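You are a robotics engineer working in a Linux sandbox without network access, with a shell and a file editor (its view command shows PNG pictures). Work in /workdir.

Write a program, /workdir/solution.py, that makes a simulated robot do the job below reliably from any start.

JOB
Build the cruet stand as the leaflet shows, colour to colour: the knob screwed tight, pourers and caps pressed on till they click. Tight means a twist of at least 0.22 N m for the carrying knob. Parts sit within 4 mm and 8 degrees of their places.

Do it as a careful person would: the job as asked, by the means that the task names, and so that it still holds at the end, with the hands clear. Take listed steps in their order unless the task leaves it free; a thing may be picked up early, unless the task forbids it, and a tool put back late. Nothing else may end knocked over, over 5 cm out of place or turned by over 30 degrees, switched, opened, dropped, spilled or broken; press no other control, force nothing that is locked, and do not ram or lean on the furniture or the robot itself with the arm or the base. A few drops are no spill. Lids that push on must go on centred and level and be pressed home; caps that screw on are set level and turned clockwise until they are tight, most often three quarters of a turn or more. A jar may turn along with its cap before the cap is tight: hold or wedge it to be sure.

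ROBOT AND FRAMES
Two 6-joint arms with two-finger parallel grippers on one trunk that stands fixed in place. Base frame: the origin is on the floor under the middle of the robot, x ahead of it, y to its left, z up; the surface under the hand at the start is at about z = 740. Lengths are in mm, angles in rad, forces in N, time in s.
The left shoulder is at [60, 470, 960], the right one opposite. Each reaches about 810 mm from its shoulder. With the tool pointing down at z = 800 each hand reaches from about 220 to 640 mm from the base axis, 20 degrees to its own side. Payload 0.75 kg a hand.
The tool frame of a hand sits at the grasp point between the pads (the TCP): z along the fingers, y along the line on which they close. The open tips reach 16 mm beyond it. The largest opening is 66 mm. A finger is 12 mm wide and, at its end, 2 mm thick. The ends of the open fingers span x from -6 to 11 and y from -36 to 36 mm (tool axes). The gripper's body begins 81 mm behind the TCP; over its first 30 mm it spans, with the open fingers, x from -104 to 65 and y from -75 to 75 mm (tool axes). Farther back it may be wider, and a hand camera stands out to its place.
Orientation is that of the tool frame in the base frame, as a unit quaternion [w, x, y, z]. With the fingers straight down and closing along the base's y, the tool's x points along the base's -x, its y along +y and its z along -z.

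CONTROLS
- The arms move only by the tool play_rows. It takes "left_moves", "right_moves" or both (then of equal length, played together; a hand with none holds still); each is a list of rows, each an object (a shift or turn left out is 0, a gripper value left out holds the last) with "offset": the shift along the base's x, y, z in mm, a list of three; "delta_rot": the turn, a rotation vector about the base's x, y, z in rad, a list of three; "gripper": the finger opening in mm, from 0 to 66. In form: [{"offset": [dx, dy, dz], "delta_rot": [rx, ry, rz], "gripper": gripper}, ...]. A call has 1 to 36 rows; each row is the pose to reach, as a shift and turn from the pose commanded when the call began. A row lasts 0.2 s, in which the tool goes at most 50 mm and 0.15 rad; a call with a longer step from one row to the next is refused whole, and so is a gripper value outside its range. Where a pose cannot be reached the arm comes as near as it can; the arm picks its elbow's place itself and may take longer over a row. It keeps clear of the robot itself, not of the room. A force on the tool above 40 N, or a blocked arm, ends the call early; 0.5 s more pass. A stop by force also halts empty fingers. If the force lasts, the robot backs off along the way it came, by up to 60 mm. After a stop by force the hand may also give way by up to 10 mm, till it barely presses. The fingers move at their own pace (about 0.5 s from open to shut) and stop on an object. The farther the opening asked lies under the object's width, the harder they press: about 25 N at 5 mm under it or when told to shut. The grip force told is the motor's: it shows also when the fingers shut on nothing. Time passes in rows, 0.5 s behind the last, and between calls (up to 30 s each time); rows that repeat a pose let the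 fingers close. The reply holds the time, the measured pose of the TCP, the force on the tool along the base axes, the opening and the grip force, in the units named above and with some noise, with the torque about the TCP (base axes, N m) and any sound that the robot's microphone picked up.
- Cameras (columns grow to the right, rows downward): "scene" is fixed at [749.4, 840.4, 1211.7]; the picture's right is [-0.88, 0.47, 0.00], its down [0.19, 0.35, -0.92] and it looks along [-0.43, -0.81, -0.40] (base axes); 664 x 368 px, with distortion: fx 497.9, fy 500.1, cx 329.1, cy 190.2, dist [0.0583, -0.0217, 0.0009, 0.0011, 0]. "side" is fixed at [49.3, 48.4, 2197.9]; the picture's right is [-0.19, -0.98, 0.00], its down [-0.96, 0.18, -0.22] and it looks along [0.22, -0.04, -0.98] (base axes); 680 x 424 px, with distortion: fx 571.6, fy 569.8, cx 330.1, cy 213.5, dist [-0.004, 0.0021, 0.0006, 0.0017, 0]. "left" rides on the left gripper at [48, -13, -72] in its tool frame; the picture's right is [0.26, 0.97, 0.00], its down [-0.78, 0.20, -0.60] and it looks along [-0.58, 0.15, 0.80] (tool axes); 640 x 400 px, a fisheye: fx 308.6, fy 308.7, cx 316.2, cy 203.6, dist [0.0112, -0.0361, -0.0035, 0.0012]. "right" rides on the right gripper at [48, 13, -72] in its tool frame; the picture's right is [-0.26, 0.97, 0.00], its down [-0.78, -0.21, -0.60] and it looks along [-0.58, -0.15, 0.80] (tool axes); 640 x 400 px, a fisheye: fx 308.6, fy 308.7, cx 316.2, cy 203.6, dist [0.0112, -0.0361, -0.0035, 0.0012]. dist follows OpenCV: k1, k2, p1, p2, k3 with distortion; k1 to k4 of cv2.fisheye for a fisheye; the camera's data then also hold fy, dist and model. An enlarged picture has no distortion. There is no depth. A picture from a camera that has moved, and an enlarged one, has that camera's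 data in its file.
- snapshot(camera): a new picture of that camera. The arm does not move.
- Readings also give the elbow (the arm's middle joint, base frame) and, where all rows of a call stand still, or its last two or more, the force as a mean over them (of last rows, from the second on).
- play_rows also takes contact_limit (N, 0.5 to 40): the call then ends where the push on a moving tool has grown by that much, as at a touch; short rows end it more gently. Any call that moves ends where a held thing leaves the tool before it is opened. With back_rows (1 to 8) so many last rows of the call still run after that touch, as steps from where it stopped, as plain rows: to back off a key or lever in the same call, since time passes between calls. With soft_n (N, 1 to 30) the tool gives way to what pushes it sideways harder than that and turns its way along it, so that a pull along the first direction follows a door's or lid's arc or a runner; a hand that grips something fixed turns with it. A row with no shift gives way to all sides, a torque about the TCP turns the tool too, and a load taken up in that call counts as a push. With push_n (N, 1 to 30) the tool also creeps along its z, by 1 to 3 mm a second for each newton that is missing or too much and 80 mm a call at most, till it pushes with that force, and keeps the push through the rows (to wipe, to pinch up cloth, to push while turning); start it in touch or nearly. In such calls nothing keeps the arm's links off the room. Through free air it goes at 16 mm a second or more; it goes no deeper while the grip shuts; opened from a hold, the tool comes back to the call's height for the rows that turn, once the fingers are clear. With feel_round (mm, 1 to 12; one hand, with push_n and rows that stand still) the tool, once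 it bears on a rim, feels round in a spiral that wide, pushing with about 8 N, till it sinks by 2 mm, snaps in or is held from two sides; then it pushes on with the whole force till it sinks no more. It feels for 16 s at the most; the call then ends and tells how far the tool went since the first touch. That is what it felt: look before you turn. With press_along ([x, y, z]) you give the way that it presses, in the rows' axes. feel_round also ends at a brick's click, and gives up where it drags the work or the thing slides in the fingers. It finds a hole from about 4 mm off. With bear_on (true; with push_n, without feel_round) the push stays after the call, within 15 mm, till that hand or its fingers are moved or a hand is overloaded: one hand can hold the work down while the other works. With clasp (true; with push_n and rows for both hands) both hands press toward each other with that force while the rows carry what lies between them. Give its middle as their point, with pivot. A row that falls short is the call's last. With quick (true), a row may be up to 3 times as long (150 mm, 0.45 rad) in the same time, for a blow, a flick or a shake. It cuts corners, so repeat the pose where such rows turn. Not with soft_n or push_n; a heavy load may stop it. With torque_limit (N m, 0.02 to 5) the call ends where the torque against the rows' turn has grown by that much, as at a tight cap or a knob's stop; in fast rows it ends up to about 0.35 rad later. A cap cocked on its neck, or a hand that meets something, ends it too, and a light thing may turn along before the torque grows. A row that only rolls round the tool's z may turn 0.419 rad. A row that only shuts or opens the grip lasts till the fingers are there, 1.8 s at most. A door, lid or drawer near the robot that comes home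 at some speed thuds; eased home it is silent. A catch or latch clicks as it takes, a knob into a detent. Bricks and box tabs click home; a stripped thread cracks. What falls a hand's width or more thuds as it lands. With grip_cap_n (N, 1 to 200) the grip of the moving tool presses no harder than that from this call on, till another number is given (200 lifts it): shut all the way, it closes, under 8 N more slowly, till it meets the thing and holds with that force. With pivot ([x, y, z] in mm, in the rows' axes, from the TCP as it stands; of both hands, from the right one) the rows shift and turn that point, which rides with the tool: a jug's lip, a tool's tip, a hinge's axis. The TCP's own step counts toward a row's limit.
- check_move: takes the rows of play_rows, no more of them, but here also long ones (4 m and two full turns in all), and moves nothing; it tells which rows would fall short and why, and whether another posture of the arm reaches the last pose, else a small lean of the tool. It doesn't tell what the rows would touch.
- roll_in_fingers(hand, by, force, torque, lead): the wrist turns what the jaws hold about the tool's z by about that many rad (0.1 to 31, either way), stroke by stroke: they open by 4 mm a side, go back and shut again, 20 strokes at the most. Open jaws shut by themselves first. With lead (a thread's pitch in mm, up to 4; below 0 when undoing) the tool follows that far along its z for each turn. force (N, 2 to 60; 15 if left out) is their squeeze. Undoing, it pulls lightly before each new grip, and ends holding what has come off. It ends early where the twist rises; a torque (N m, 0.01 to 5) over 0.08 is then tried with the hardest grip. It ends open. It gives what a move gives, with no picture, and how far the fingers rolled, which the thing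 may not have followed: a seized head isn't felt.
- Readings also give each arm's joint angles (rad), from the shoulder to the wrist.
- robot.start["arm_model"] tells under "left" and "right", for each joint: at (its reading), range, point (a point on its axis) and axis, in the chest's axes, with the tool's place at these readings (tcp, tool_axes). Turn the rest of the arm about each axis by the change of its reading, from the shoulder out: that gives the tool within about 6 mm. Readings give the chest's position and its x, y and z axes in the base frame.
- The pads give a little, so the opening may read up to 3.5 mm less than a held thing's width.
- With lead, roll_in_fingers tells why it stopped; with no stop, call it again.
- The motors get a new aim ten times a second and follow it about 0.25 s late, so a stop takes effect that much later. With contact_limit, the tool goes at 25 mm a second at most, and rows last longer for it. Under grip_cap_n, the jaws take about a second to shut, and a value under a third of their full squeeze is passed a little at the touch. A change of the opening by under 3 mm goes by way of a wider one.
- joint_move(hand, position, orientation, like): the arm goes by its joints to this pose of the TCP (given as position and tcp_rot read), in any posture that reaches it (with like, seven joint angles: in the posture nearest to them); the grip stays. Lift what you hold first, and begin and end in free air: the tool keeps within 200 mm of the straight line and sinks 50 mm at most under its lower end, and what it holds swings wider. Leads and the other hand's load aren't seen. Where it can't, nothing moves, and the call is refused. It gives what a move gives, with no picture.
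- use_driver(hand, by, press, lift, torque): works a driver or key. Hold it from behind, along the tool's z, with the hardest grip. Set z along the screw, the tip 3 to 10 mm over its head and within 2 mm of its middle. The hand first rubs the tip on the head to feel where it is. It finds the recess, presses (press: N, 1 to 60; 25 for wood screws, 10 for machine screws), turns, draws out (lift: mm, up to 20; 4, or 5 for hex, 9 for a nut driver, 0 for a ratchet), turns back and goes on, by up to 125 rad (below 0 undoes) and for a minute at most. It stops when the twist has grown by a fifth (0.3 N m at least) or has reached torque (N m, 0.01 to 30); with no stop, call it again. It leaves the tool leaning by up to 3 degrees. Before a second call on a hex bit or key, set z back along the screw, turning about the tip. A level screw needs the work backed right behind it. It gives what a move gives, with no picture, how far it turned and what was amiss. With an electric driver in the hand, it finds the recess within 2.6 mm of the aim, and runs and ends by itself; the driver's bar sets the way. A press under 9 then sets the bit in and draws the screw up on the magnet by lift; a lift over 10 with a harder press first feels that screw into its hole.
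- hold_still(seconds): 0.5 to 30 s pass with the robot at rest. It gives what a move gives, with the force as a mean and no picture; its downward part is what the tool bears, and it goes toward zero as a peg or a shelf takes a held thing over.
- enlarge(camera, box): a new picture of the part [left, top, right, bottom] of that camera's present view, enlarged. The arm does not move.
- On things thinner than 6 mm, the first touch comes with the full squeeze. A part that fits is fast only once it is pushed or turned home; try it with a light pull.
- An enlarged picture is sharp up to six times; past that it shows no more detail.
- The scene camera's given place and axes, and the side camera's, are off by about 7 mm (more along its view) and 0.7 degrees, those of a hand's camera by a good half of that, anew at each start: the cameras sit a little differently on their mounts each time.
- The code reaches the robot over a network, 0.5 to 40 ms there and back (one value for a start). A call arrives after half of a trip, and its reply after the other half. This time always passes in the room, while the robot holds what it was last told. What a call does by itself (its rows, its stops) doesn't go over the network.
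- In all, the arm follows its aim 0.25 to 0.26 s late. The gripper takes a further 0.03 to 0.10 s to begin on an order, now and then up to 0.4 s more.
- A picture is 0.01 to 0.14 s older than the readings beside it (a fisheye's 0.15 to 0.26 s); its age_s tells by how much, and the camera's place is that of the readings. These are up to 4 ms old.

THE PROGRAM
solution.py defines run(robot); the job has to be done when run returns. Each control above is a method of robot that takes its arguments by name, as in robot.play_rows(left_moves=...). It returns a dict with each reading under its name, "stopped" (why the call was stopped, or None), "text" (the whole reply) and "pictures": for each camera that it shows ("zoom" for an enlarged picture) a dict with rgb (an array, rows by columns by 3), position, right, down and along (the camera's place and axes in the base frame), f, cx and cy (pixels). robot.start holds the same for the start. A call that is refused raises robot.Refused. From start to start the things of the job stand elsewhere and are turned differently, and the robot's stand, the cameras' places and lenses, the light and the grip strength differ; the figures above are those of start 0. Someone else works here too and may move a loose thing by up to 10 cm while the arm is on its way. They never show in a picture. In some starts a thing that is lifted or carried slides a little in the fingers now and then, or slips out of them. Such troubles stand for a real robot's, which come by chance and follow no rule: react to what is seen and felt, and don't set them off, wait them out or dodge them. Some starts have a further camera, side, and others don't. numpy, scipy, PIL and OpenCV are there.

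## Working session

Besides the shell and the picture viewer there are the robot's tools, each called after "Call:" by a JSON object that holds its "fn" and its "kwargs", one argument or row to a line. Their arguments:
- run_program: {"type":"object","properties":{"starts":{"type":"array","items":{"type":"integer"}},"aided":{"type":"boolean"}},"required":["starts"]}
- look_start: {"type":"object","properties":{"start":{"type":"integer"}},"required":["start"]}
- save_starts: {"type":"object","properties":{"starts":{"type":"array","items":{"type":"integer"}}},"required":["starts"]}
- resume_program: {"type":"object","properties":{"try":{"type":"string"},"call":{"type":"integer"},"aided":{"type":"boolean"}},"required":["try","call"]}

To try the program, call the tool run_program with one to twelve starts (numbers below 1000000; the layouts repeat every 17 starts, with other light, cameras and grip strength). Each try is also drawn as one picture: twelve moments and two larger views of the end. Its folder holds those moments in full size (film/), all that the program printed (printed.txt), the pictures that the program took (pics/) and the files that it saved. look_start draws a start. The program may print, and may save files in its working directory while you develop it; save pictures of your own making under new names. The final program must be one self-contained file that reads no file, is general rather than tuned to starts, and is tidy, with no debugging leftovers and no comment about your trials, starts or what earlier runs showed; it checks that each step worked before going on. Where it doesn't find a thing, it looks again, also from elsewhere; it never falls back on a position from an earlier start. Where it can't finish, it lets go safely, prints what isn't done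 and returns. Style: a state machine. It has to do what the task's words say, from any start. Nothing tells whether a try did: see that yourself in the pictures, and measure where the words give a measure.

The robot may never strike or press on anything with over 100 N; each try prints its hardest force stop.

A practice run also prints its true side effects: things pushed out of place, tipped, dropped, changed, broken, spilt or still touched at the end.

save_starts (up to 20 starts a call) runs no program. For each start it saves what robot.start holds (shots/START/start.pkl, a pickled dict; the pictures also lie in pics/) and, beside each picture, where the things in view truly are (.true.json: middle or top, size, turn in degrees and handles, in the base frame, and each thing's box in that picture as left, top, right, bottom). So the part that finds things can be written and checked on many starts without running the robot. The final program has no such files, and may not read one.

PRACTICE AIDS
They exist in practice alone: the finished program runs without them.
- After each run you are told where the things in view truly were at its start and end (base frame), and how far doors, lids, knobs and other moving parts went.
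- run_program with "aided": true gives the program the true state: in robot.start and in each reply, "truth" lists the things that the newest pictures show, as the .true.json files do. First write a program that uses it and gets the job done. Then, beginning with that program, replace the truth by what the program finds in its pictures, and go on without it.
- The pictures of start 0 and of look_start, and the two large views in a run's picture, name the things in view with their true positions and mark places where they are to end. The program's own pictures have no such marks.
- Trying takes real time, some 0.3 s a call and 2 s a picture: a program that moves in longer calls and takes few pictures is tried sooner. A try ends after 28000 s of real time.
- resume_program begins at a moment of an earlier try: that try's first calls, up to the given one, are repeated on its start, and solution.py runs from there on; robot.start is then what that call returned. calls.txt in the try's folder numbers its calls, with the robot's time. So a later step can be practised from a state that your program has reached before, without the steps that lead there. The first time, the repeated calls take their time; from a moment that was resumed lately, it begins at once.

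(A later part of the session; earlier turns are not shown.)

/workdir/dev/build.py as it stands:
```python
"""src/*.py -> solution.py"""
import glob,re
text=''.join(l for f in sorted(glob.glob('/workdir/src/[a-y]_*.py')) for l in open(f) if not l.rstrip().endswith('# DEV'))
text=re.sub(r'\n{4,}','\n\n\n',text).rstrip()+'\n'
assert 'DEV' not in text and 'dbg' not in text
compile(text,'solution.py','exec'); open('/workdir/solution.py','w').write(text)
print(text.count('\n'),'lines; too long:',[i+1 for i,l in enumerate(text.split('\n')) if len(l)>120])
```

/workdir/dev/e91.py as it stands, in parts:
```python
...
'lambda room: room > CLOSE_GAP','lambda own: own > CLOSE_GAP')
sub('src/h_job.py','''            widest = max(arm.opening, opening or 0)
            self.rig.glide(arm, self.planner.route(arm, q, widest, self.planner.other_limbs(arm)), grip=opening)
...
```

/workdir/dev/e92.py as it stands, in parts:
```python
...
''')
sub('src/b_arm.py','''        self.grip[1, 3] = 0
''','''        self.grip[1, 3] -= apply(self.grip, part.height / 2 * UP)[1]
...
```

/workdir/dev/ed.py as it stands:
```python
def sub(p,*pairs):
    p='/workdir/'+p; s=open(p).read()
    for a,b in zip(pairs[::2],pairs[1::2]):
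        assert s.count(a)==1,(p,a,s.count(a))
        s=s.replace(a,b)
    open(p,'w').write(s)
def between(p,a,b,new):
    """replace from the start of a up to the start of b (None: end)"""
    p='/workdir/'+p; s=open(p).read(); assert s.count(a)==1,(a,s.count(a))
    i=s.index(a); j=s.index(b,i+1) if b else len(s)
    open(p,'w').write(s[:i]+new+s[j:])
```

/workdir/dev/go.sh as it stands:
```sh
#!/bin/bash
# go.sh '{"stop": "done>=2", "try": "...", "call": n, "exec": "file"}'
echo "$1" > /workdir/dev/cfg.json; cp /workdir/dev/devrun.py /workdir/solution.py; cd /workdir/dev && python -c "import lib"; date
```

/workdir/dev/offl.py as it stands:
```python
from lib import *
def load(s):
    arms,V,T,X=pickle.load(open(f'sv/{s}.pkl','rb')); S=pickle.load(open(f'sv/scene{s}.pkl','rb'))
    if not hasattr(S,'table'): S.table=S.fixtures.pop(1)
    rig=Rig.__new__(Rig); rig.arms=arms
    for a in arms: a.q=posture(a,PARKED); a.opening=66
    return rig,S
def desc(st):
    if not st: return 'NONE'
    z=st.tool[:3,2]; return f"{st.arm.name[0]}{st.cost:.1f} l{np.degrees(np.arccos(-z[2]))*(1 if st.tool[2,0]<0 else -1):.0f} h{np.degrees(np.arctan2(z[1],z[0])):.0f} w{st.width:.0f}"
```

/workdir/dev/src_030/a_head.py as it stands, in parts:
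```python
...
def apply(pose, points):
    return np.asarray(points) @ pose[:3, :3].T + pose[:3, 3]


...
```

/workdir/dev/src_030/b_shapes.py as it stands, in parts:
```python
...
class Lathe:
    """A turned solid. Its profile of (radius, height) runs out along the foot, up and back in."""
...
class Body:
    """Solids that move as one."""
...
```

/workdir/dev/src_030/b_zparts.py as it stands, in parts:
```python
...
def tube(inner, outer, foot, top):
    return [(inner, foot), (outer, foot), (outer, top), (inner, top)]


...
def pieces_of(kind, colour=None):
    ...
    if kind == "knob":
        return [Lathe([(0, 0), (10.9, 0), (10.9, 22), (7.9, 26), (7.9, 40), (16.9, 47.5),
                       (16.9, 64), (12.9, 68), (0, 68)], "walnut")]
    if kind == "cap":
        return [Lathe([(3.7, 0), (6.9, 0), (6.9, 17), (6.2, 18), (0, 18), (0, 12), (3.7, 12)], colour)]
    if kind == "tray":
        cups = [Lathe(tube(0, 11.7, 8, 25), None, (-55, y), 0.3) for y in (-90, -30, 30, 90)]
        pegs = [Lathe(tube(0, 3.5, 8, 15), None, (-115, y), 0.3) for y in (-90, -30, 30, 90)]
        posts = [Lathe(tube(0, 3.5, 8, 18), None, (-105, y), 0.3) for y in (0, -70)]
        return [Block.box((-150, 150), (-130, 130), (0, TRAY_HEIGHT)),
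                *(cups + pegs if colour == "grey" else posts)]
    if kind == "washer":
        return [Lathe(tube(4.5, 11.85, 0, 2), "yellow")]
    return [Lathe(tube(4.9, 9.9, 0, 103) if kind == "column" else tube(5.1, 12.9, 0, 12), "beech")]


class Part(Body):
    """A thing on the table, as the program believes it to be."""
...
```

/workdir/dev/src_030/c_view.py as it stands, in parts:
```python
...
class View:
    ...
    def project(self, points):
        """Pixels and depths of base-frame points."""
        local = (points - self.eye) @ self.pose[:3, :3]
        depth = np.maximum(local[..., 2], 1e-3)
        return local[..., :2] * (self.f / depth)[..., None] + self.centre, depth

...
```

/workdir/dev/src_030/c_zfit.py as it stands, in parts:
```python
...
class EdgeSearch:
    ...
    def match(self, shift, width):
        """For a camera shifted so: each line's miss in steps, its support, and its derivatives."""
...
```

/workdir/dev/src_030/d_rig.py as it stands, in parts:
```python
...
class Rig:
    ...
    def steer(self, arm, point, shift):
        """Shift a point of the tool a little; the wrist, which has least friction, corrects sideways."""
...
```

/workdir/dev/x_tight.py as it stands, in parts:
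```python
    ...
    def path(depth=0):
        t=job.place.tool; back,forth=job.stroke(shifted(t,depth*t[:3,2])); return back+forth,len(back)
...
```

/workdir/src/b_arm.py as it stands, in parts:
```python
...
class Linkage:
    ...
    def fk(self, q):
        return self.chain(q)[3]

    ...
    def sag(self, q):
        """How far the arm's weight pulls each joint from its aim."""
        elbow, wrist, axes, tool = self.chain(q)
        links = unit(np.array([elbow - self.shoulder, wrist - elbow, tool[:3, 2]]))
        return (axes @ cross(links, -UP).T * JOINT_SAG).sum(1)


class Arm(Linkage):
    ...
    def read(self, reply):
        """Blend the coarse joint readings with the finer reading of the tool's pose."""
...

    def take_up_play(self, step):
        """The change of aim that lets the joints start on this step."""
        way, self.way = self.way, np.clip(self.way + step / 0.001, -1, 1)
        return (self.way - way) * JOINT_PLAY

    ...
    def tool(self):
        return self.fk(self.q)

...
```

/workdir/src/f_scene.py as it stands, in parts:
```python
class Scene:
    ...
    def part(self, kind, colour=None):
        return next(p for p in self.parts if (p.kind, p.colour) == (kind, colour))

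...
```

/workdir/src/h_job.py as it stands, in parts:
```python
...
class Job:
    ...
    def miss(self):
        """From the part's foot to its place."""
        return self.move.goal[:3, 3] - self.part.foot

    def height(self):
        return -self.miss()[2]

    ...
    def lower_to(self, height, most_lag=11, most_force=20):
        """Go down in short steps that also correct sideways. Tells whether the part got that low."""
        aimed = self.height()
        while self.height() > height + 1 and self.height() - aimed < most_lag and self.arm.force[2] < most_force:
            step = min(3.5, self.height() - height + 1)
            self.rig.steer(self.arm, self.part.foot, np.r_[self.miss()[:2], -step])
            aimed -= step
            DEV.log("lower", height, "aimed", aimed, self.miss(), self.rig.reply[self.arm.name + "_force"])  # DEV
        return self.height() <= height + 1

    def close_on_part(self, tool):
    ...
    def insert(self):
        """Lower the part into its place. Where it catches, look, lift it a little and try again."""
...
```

```bash
cd /workdir; ls runs/032_start314 | head -20; ls runs/032_start314/film; ls runs/032_start314/pics | wc -l; grep -n "SEARCH" runs/032_start314/log.txt; ls runs/032_start314/pics | sed -n 150,215p | tr '\n' ' ' | cut -c1-600
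```

```text
calls.txt
ck
film
film.png
log.txt
look
moves.pkl
pics
printed.txt
solution.py
survey1176.pkl
survey88.pkl
00_0s.png
01_45s.png
02_122s.png
03_174s.png
04_277s.png
05_446s.png
06_696s.png
07_917s.png
08_1135s.png
09_1327s.png
10_1633s.png
11_1921s.png
554
808:1088 1677.2 == SEARCH yellow cap real 1912
120_zoom.png 1211_zoom.json 1211_zoom.png 1214_zoom.json 1214_zoom.png 1217_zoom.json 1217_zoom.png 1220_zoom.json 1220_zoom.png 1223_zoom.json 1223_zoom.png 1226_zoom.json 1226_zoom.png 1229_zoom.json 1229_zoom.png 1232_zoom.json 1232_zoom.png 1235_zoom.json 1235_zoom.png 1238_zoom.json 1238_zoom.png 1242_zoom.json 1242_zoom.png 1245_zoom.json 1245_zoom.png 1255_zoom.json 1255_zoom.png 1260_zoom.json 1260_zoom.png 1261_zoom.json 1261_zoom.png 1266_zoom.json 1266_zoom.png 1267_zoom.json 1267_zoom.png 126_zoom.json 126_zoom.png 1274_zoom.json 1274_zoom.png 1275_zoom.json 1275_zoom.png 127_zoom.
```

```bash
cd /workdir/dev; export OMP_NUM_THREADS=1 OPENBLAS_NUM_THREADS=1; sed -n 32,60p devrun.py | cut -c1-220; grep -n "class View" -A42 ../src/c_view.py
```

```text
    def survey(job,views,points):
        DEV.log('calib',calibrate.dbg,' '.join(f'{p.kind[:3]}{p.match:.2f}' if p.pose is not None else f'NO {p}' for p in job.scene.parts))
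        pickle.dump((job.rig.arms,views,dict(DEV.truth),points),open(f'survey{DEV.c.n}.pkl','wb'))
    def look(tag,views,bodies,screens,shifts,before):
        tag=tag or ('measure' if DEV.now in('ALIGN','INSERT') else DEV.now.lower())
        os.makedirs('look',exist_ok=True); sh=np.zeros((len(views),3)) if shifts is None else shifts
        DEV.log(tag,*[f'| {b} m{b.match:.2f}{"".join(f"/{x:.2f}" for x in b.view_matches) if len(views)>1 else ""} d{b.middle-b.at(p).middle} t{np.degrees(angle_between(b.axis,UP)):.1f}' for b,p in zip(bodies,before)],''
        cv2.imwrite(f'look/{DEV.c.n:04d}_{tag}.jpg',np.hstack([overlay(v,bodies,screens,s) for v,s in zip(views,sh)]),[cv2.IMWRITE_JPEG_QUALITY,88])
        pickle.dump((views,bodies,before,screens,sh),open(f'look/{DEV.c.n:04d}_{tag}.pkl','wb'))
lib.DEV=DEV
def run(robot):
    cfg=json.load(open('/workdir/dev/cfg.json')); DEV.cfg=cfg=dict(cfg,**cfg.get(os.getcwd().split('start')[-1],{})); DEV.out=open('log.txt','w'); DEV.t0=time.time()
    if robot.start.get('clock',1)>0:
        job=pickle.load(open(f"/workdir/runs/{cfg['try']}/ck/{cfg['call']}.pkl",'rb')); job.rig.robot=DEV.c=Counter(robot,cfg['call'])
        q=[a.q for a in job.rig.arms]; job.rig.call('hold_still',seconds=.5); DEV.log('resumed',[norm(a.q-x) for a,x in zip(job.rig.arms,q)])
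    else: DEV.c=Counter(robot,0); job=Job(DEV.c)
    try:
        if cfg.get('exec'): exec(open(cfg['exec']).read(),dict(globals(),job=job,rig=job.rig))
        job.run()
    except KeyboardInterrupt: DEV.log('STOP')
    except Exception: DEV.log('CRASH',traceback.format_exc())
    DEV.log('END real',time.time()-DEV.t0,'cpu',time.process_time(),DEV.spent)
25:class View:
26-    """An enlarged (pinhole) picture of a hand camera."""
27-
28-    other_hand = ()
29-
30-    def __init__(self, arm, picture):
31-        self.arm = arm
32-        self.rgb = np.ascontiguousarray(picture["rgb"])
33-        self.f = picture["f"]
34-        self.centre = np.array([picture["cx"], picture["cy"]]) - 0.5
35-        self.told_pose = camera_pose(picture)
36-        self.q = arm.q.copy()
37-        self.opening = arm.opening
38-        self.relocate()
39-
40-    def relocate(self):
41-        """Work out the camera's true pose by the arm's present calibration."""
42-        arm = self.arm
43-        correction = arm.fk(self.q) @ inverse(arm.told.fk(self.q))
44-        self.pose = correction @ self.told_pose @ arm.mount_error
45-        self.eye = self.pose[:3, 3]
46-        self.tool = self.pose @ inverse(arm.mount)
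47-        self.__dict__.pop("clear_mask", None)
48-
49-    def project(self, points):
50-        """Pixels and depths of base-frame points."""
51-        local = (points - self.eye) @ self.pose[:3, :3]
52-        depth = np.maximum(local[..., 2], 1e-3)
53-        return local[..., :2] * (self.f / depth)[..., None] + self.centre, depth
54-
55-    @cached_property
56-    def clear_mask(self):
57-        """The pixels that the camera's own fingers leave free."""
58-        mask = np.ones(self.rgb.shape[:2], np.uint8)
59-        for finger in finger_blocks(round(self.opening)):
60-            pixels = self.project(apply(self.tool, finger.corners[finger.corners[:, 2] > -60]))[0]
61-            cv2.fillConvexPoly(mask, cv2.convexHull(pixels.clip(-9000, 9000).astype(np.int32)), 0)
62-        return cv2.erode(mask, np.ones((11, 11)))
63-
64-    @property
65-    def hands(self):
66-        return [hand_body(self.arm, self.tool, self.opening), *self.other_hand]
67-
```

```bash
cd /workdir/dev; export OMP_NUM_THREADS=1 OPENBLAS_NUM_THREADS=1; cat > /tmp/e1.py <<'E'
import sys; sys.path.insert(0,'/workdir/dev')
from ed import *
sub('src/b_zparts.py','''        posts = [Lathe(tube(0, 3.5, 8, 18), None, (-105, y), 0.3) for y in (0, -70)]
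''','''        posts = [Lathe(tube(0, 3.5, 8, top), None, spot, 0.3)
                 for spot, top in (((-105, 0), 18), ((-105, -70), 18), ((40, 0), 28))]
''')
E
python /tmp/e1.py
cat > t_tray.py <<'E'
from offl import *
import glob
job=pickle.load(open(sorted(glob.glob('../runs/032_start314/ck/*.pkl'),key=lambda p:int(p.split('/')[-1][:-4]))[-1],'rb'))
arms,V,T,X=pickle.load(open('../runs/032_start314/survey1176.pkl','rb'))
ims=[]
for tray in job.scene.trays:
    t=Part('tray',tray.colour,tray.pose)
    def score(v):
        p,d=v.project(apply(t.pose,np.array([[x,y,8.] for x in(-150,0,150) for y in(-130,0,130)])))
        return ((p>0)&(p<640)).all(1).sum()-d.mean()/1000
    for v in sorted(V,key=score)[-2:]:
        im=v.rgb[...,::-1].copy()
        for pc in t.pieces[1:]:
            b=Body([pc],t.pose); pts=apply(t.pose,b.skin); p,_=v.project(pts[pts[:,2]>pts[:,2].max()-.1])
            for x,y in p: cv2.circle(im,(int(x),int(y)),0,(255,0,255),-1)
        ims.append(im)
cv2.imwrite('a.png',np.vstack([np.hstack(ims[:2]),np.hstack(ims[2:])]))
E
python t_tray.py
```

```text
(no output)
```

View /workdir/dev/a.png

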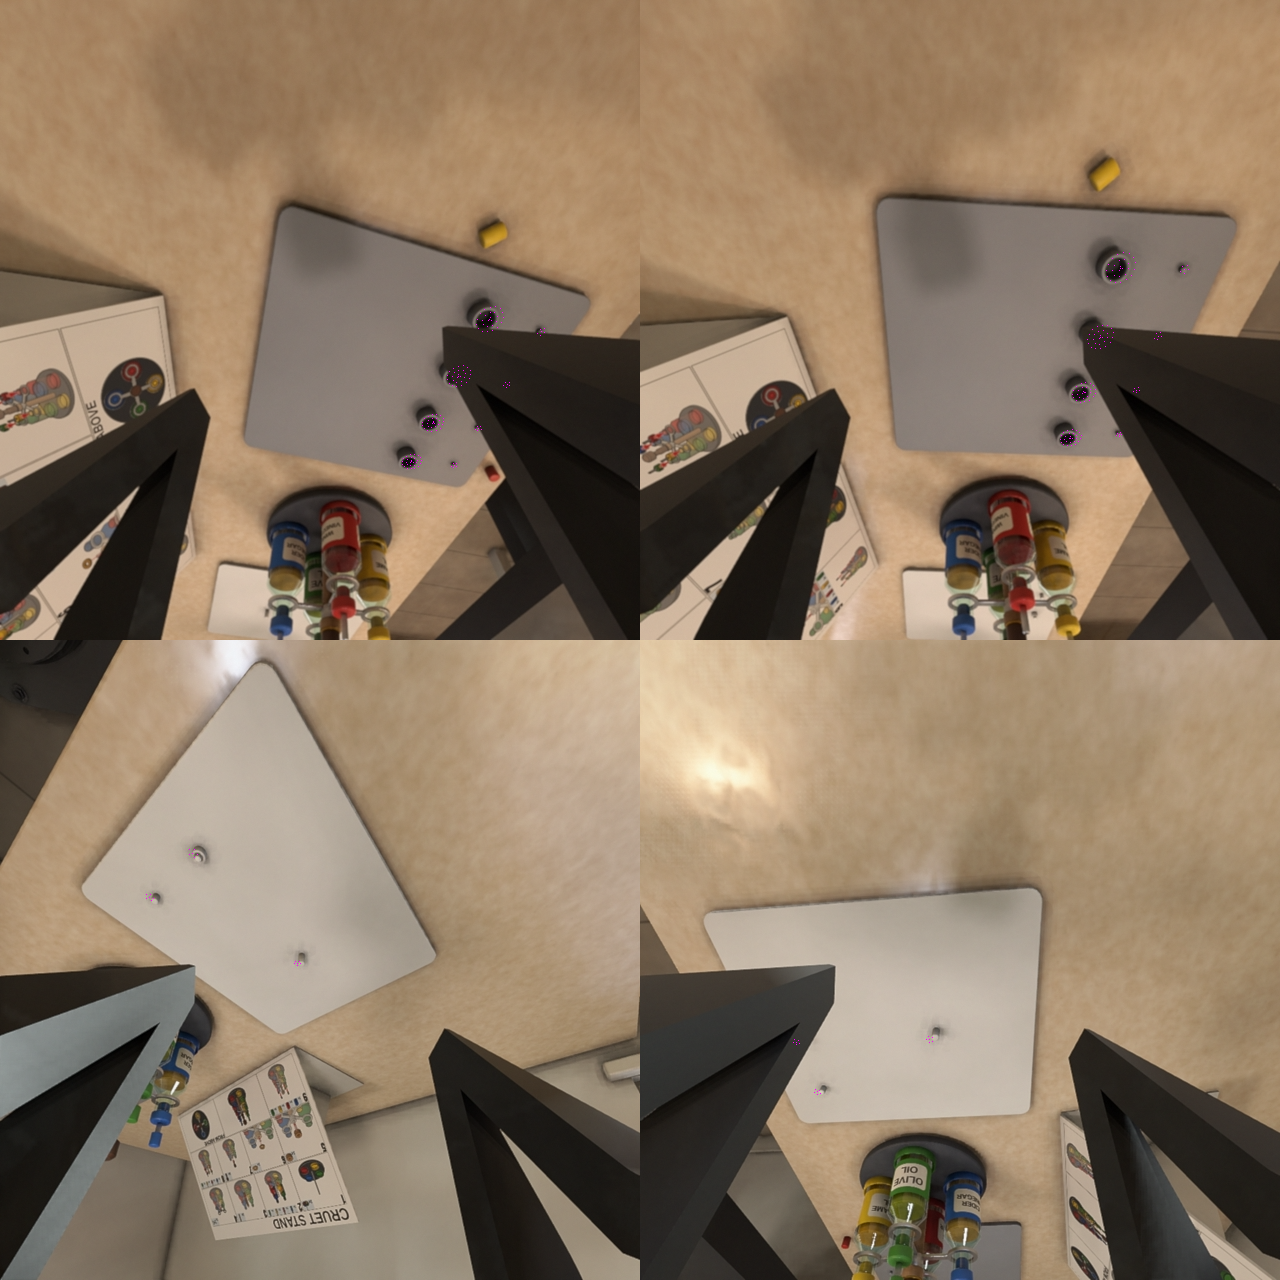

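```bash
cd /workdir/dev; export OMP_NUM_THREADS=1 OPENBLAS_NUM_THREADS=1; cat > /tmp/e1.py <<'E'
import sys; sys.path.insert(0,'/workdir/dev')
from ed import *
sub('src/h_job.py','''        """Go down in short steps that also correct sideways. Tells whether the part got that low."""
        aimed = self.height()
        while self.height() > height + 1 and self.height() - aimed < most_lag and self.arm.force[2] < most_force:
            step = min(3.5, self.height() - height + 1)
            self.rig.steer(self.arm, self.part.foot, np.r_[self.miss()[:2], -step])
            aimed -= step
''','''        """Go down in short steps, correcting sideways until the rod guides. Tells whether the part got that low."""
        arm, aimed = self.arm, self.height()
        while self.height() > height + 1 and arm.force[2] < most_force:
            if min(self.height() - aimed, arm.above_aim + 2) >= most_lag:
                break
            step, free = min(3.5, self.height() - height + 1), self.height() > self.move.entry - 25
            self.rig.steer(arm, self.part.foot, np.r_[free * self.miss()[:2], -step])
            aimed -= step
''')
sub('src/b_arm.py','''    def take_up_play(self, step):''','''    @property
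    def above_aim(self):
        """How far the tool stays above the place that it is told to go to."""
        return self.tool[2, 3] - self.fk(self.aim + self.sag(self.q))[2, 3]

    def take_up_play(self, step):''')
E
python /tmp/e1.py; grep -n "lower_to" ../src/*.py
cat > t_lag.py <<'E'
from offl import *
import glob,re
# steps of lower_to after which the old rule ended it for lag: the true lag there
for f in sorted(glob.glob('../runs/0[23]*/moves.pkl')):
    try: arms,M=pickle.load(open(f,'rb'))
    except Exception as e: continue
    byn={m['n']:m for m in M}
    L=open(f.replace('moves.pkl','log.txt')).read().split('\n')
    for a,b in zip(L,L[1:]):
        m=re.match(r'\s*(\d+)\s+\S+ lower (\S+) aimed (\S+) \[(.*?)\]',a)
        if not m or ' lower '+m[2]+' ' in b: continue
        h=-float(m[4].split()[-1]); n=int(m[1])
        if h>float(m[2])+1 and n in byn:
            mv=byn[n]; arm=arms[mv['arm']=='right']
            print(f[8:20],mv['state'][:8],mv['held'],'to',m[2],'h',h,'lag',round(h-float(m[3]),1),'true',round(arm.fk(mv['q'])[2,3]-arm.fk(mv['aim']+arm.sag(mv['q']))[2,3],1),'fz',mv['f'][2])
E
python t_lag.py > /tmp/lag.txt; wc -l /tmp/lag.txt; sort -k2,3 /tmp/lag.txt | awk 'NR%2==0' | head -70
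```

```text
../src/h_job.py:142:    def lower_to(self, height, most_lag=11, most_force=20):
../src/h_job.py:415:        self.lower_to(-12, 8, self.touch_force())
../src/h_job.py:439:        self.lower_to(step.entry + 9)
../src/h_job.py:452:                self.lower_to(gate - 7)
../src/h_job.py:465:            self.lower_to(drop if drop > 2 else -1, 14)
../src/h_job.py:482:        self.lower_to(0, 8)
204 /tmp/lag.txt
020_start241 INSERT cap to 5 h 10.2 lag 4.5 true -1.4 fz 4.0
020_start241 INSERT cap to 5 h 15.9 lag -0.2 true -6.2 fz -2.3
021_start247 INSERT cap to 5 h 12.4 lag 12.1 true 14.0 fz 6.9
023_start253 INSERT cap to 5 h 11.7 lag 13.9 true 22.0 fz 8.7
023_start253 INSERT cap to 5 h 11.8 lag 12.7 true 22.2 fz 8.9
023_start253 INSERT cap to 5 h 11.9 lag 13.0 true 22.3 fz 7.4
023_start253 INSERT cap to 5 h 12.0 lag 12.2 true 23.5 fz 9.7
023_start253 INSERT cap to 5 h 12.0 lag 13.6 true 21.4 fz 8.4
023_start253 INSERT cap to 5 h 12.0 lag 14.0 true 21.7 fz 9.1
023_start253 INSERT cap to 5 h 12.1 lag 14.2 true 26.1 fz 9.8
023_start253 INSERT cap to 5 h 12.2 lag 12.4 true 22.7 fz 8.4
023_start253 INSERT cap to 5 h 12.2 lag 14.3 true 22.4 fz 9.0
023_start253 INSERT cap to 5 h 12.3 lag 11.9 true 21.8 fz 9.3
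023_start253 INSERT cap to 5 h 12.4 lag 13.1 true 22.8 fz 7.7
023_start253 INSERT cap to 5 h 12.6 lag 11.1 true 18.8 fz 8.3
027_start277 INSERT cap to 5 h 12.0 lag 13.6 true 22.0 fz 8.2
027_start277 INSERT cap to 5 h 12.1 lag 14.0 true 23.4 fz 9.2
027_start277 INSERT cap to 5 h 12.3 lag 13.3 true 22.4 fz 9.2
027_start277 INSERT cap to 5 h 12.4 lag 11.0 true 19.5 fz 8.5
027_start277 INSERT cap to 5 h 12.4 lag 13.4 true 22.4 fz 9.6
027_start277 INSERT cap to 5 h 12.8 lag 11.4 true 23.0 fz 6.8
031_start304 INSERT collar to 8.0 h 11.6 lag 16.3 true 25.6 fz 12.4
027_start272 INSERT column to -1 h 0.2 lag 15.4 true 25.5 fz 12.5
027_start279 INSERT column to -1 h 0.2 lag 15.3 true 27.4 fz 14.1
029_start296 INSERT column to -1 h 1.3 lag 14.9 true 26.5 fz 12.7
020_start241 INSERT cruet to 5 h 6.5 lag 11.6 true 17.6 fz 10.6
027_start276 INSERT cruet to 5 h 8.7 lag 11.6 true 7.1 fz 2.5
028_start293 INSERT cruet to 5 h 7.0 lag 11.8 true 9.6 fz 4.8
032_start313 INSERT cruet to 5 h 15.9 lag 11.3 true 3.7 fz 2.2
032_start313 INSERT cruet to 5 h 18.8 lag 11.6 true 6.6 fz 1.2
020_start242 INSERT washer to 10.0 h 12.5 lag 13.3 true 20.5 fz 12.3
022_start250 INSERT washer to 10.0 h 15.0 lag 13.7 true 24.8 fz 9.5
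022_start250 INSERT washer to 10.0 h 15.6 lag 12.5 true 25.4 fz 9.9
021_start247 SET_DOWN cap to -3 h 0.2 lag 10.3 true 14.6 fz 19.1
021_start247 SET_DOWN cap to -3 h 1.5 lag 9.3 true 11.8 fz 12.8
023_start253 SET_DOWN cap to -3 h 0.4 lag 10.3 true 18.7 fz 14.5
023_start253 SET_DOWN cap to -3 h 4.6 lag 10.1 true 15.0 fz 16.1
024_start262 SET_DOWN cap to -3 h -0.5 lag 9.1 true 14.2 fz 13.3
028_start289 SET_DOWN cap to -3 h 0.6 lag 4.2 true 7.2 fz 12.2
032_start313 SET_DOWN cap to -12 h -0.4 lag 6.6 true 9.8 fz 8.5
032_start313 SET_DOWN cap to -12 h 1.1 lag 9.1 true 14.8 fz 6.8
032_start314 SET_DOWN cap to -12 h -0.1 lag 1.5 true 6.0 fz 7.5
032_start314 SET_DOWN cap to -12 h 2.5 lag 6.8 true 11.8 fz 14.8
032_start315 SET_DOWN cap to -12 h -1.3 lag 0.9 true 10.1 fz 7.0
032_start315 SET_DOWN cap to -12 h 2.1 lag 6.1 true 11.4 fz 12.5
032_start316 SET_DOWN cap to -12 h -0.4 lag 2.1 true 4.5 fz 11.8
032_start316 SET_DOWN cap to -12 h 2.9 lag 1.3 true 5.1 fz 7.9
032_start316 SET_DOWN cap to -12 h 4.7 lag 3.0 true 10.3 fz 7.2
032_start313 SET_DOWN column to -12 h 13.5 lag 3.5 true 9.6 fz 9.5
032_start316 SET_DOWN column to -12 h 0.3 lag 5.2 true 10.7 fz 8.3
027_start274 SET_DOWN cruet to -3 h -0.8 lag 3.7 true 4.5 fz 9.4
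028_start287 SET_DOWN cruet to -3 h -1.6 lag 8.6 true 13.8 fz 5.2
028_start295 SET_DOWN cruet to -3 h 40.3 lag 3.3 true 32.8 fz 37.9
029_start296 SET_DOWN cruet to -12 h -5.5 lag 4.3 true 6.9 fz 10.6
031_start304 SET_DOWN cruet to -12 h -1.0 lag 10.0 true 10.5 fz 5.0
031_start308 SET_DOWN cruet to -12 h -1.9 lag 1.1 true 3.4 fz 9.3
032_start313 SET_DOWN cruet to -12 h -1.3 lag 2.9 true 5.0 fz 8.0
032_start314 SET_DOWN cruet to -12 h -0.8 lag 3.9 true 5.4 fz 11.0
032_start315 SET_DOWN cruet to -12 h -1.2 lag 9.3 true 10.9 fz 10.5
032_start316 SET_DOWN cruet to -12 h 0.3 lag 7.1 true 9.9 fz 8.8
032_start314 SET_DOWN knob to -12 h -6.2 lag 5.2 true 12.5 fz 7.3
032_start315 SET_DOWN knob to -12 h -0.3 lag 0.7 true 5.5 fz 7.8
021_start247 SET_DOWN pourer to -3 h -0.5 lag 10.1 true 18.0 fz 8.2
024_start256 SET_DOWN pourer to -3 h 0.1 lag 8.4 true 14.8 fz 6.7
027_start281 SET_DOWN pourer to -3 h -0.2 lag 8.0 true 10.7 fz 6.4
029_start299 SET_DOWN pourer to -12 h -2.9 lag 6.8 true 10.4 fz 8.9
032_start313 SET_DOWN pourer to -12 h -1.2 lag 2.2 true 5.7 fz 7.3
032_start314 SET_DOWN pourer to -12 h -0.6 lag 1.9 true 10.4 fz 10.0
032_start315 SET_DOWN pourer to -12 h -0.2 lag 5.8 true 13.4 fz 10.2
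032_start315 SET_DOWN pourer to -12 h -3.0 lag 6.9 true 12.7 fz 8.9
```

```bash
cd /workdir/dev; export OMP_NUM_THREADS=1 OPENBLAS_NUM_THREADS=1; cat > /tmp/e1.py <<'E'
import sys; sys.path.insert(0,'/workdir/dev')
from ed import *
sub('src/h_job.py','correcting sideways until the rod guides. Tells whether the part got that low."""','correcting sideways until the rod guides, as far as this or a touch."""',
'''        return self.height() <= height + 1
''','')
E
python /tmp/e1.py; cd ..; dev/go.sh '{}' >/dev/null; python dev/build.py; python -m py_compile solution.py && wc -l solution.py; grep -n "DEV\|dbg\|open(\|pickle\|import " solution.py; cp solution.py dev/built_033.py; rm -rf dev/src_033; cp -r src dev/src_033
```

```text
2537 lines; too long: []
2537 solution.py
3:import itertools
4:import re
5:from contextlib import suppress
6:from dataclasses import dataclass, replace
7:from enum import Enum, auto
8:from functools import cached_property, lru_cache
10:import cv2
11:import numpy as np
12:from scipy import fft, ndimage, sparse
13:from scipy.spatial import ConvexHull, cKDTree
14:from scipy.spatial.transform import Rotation
```

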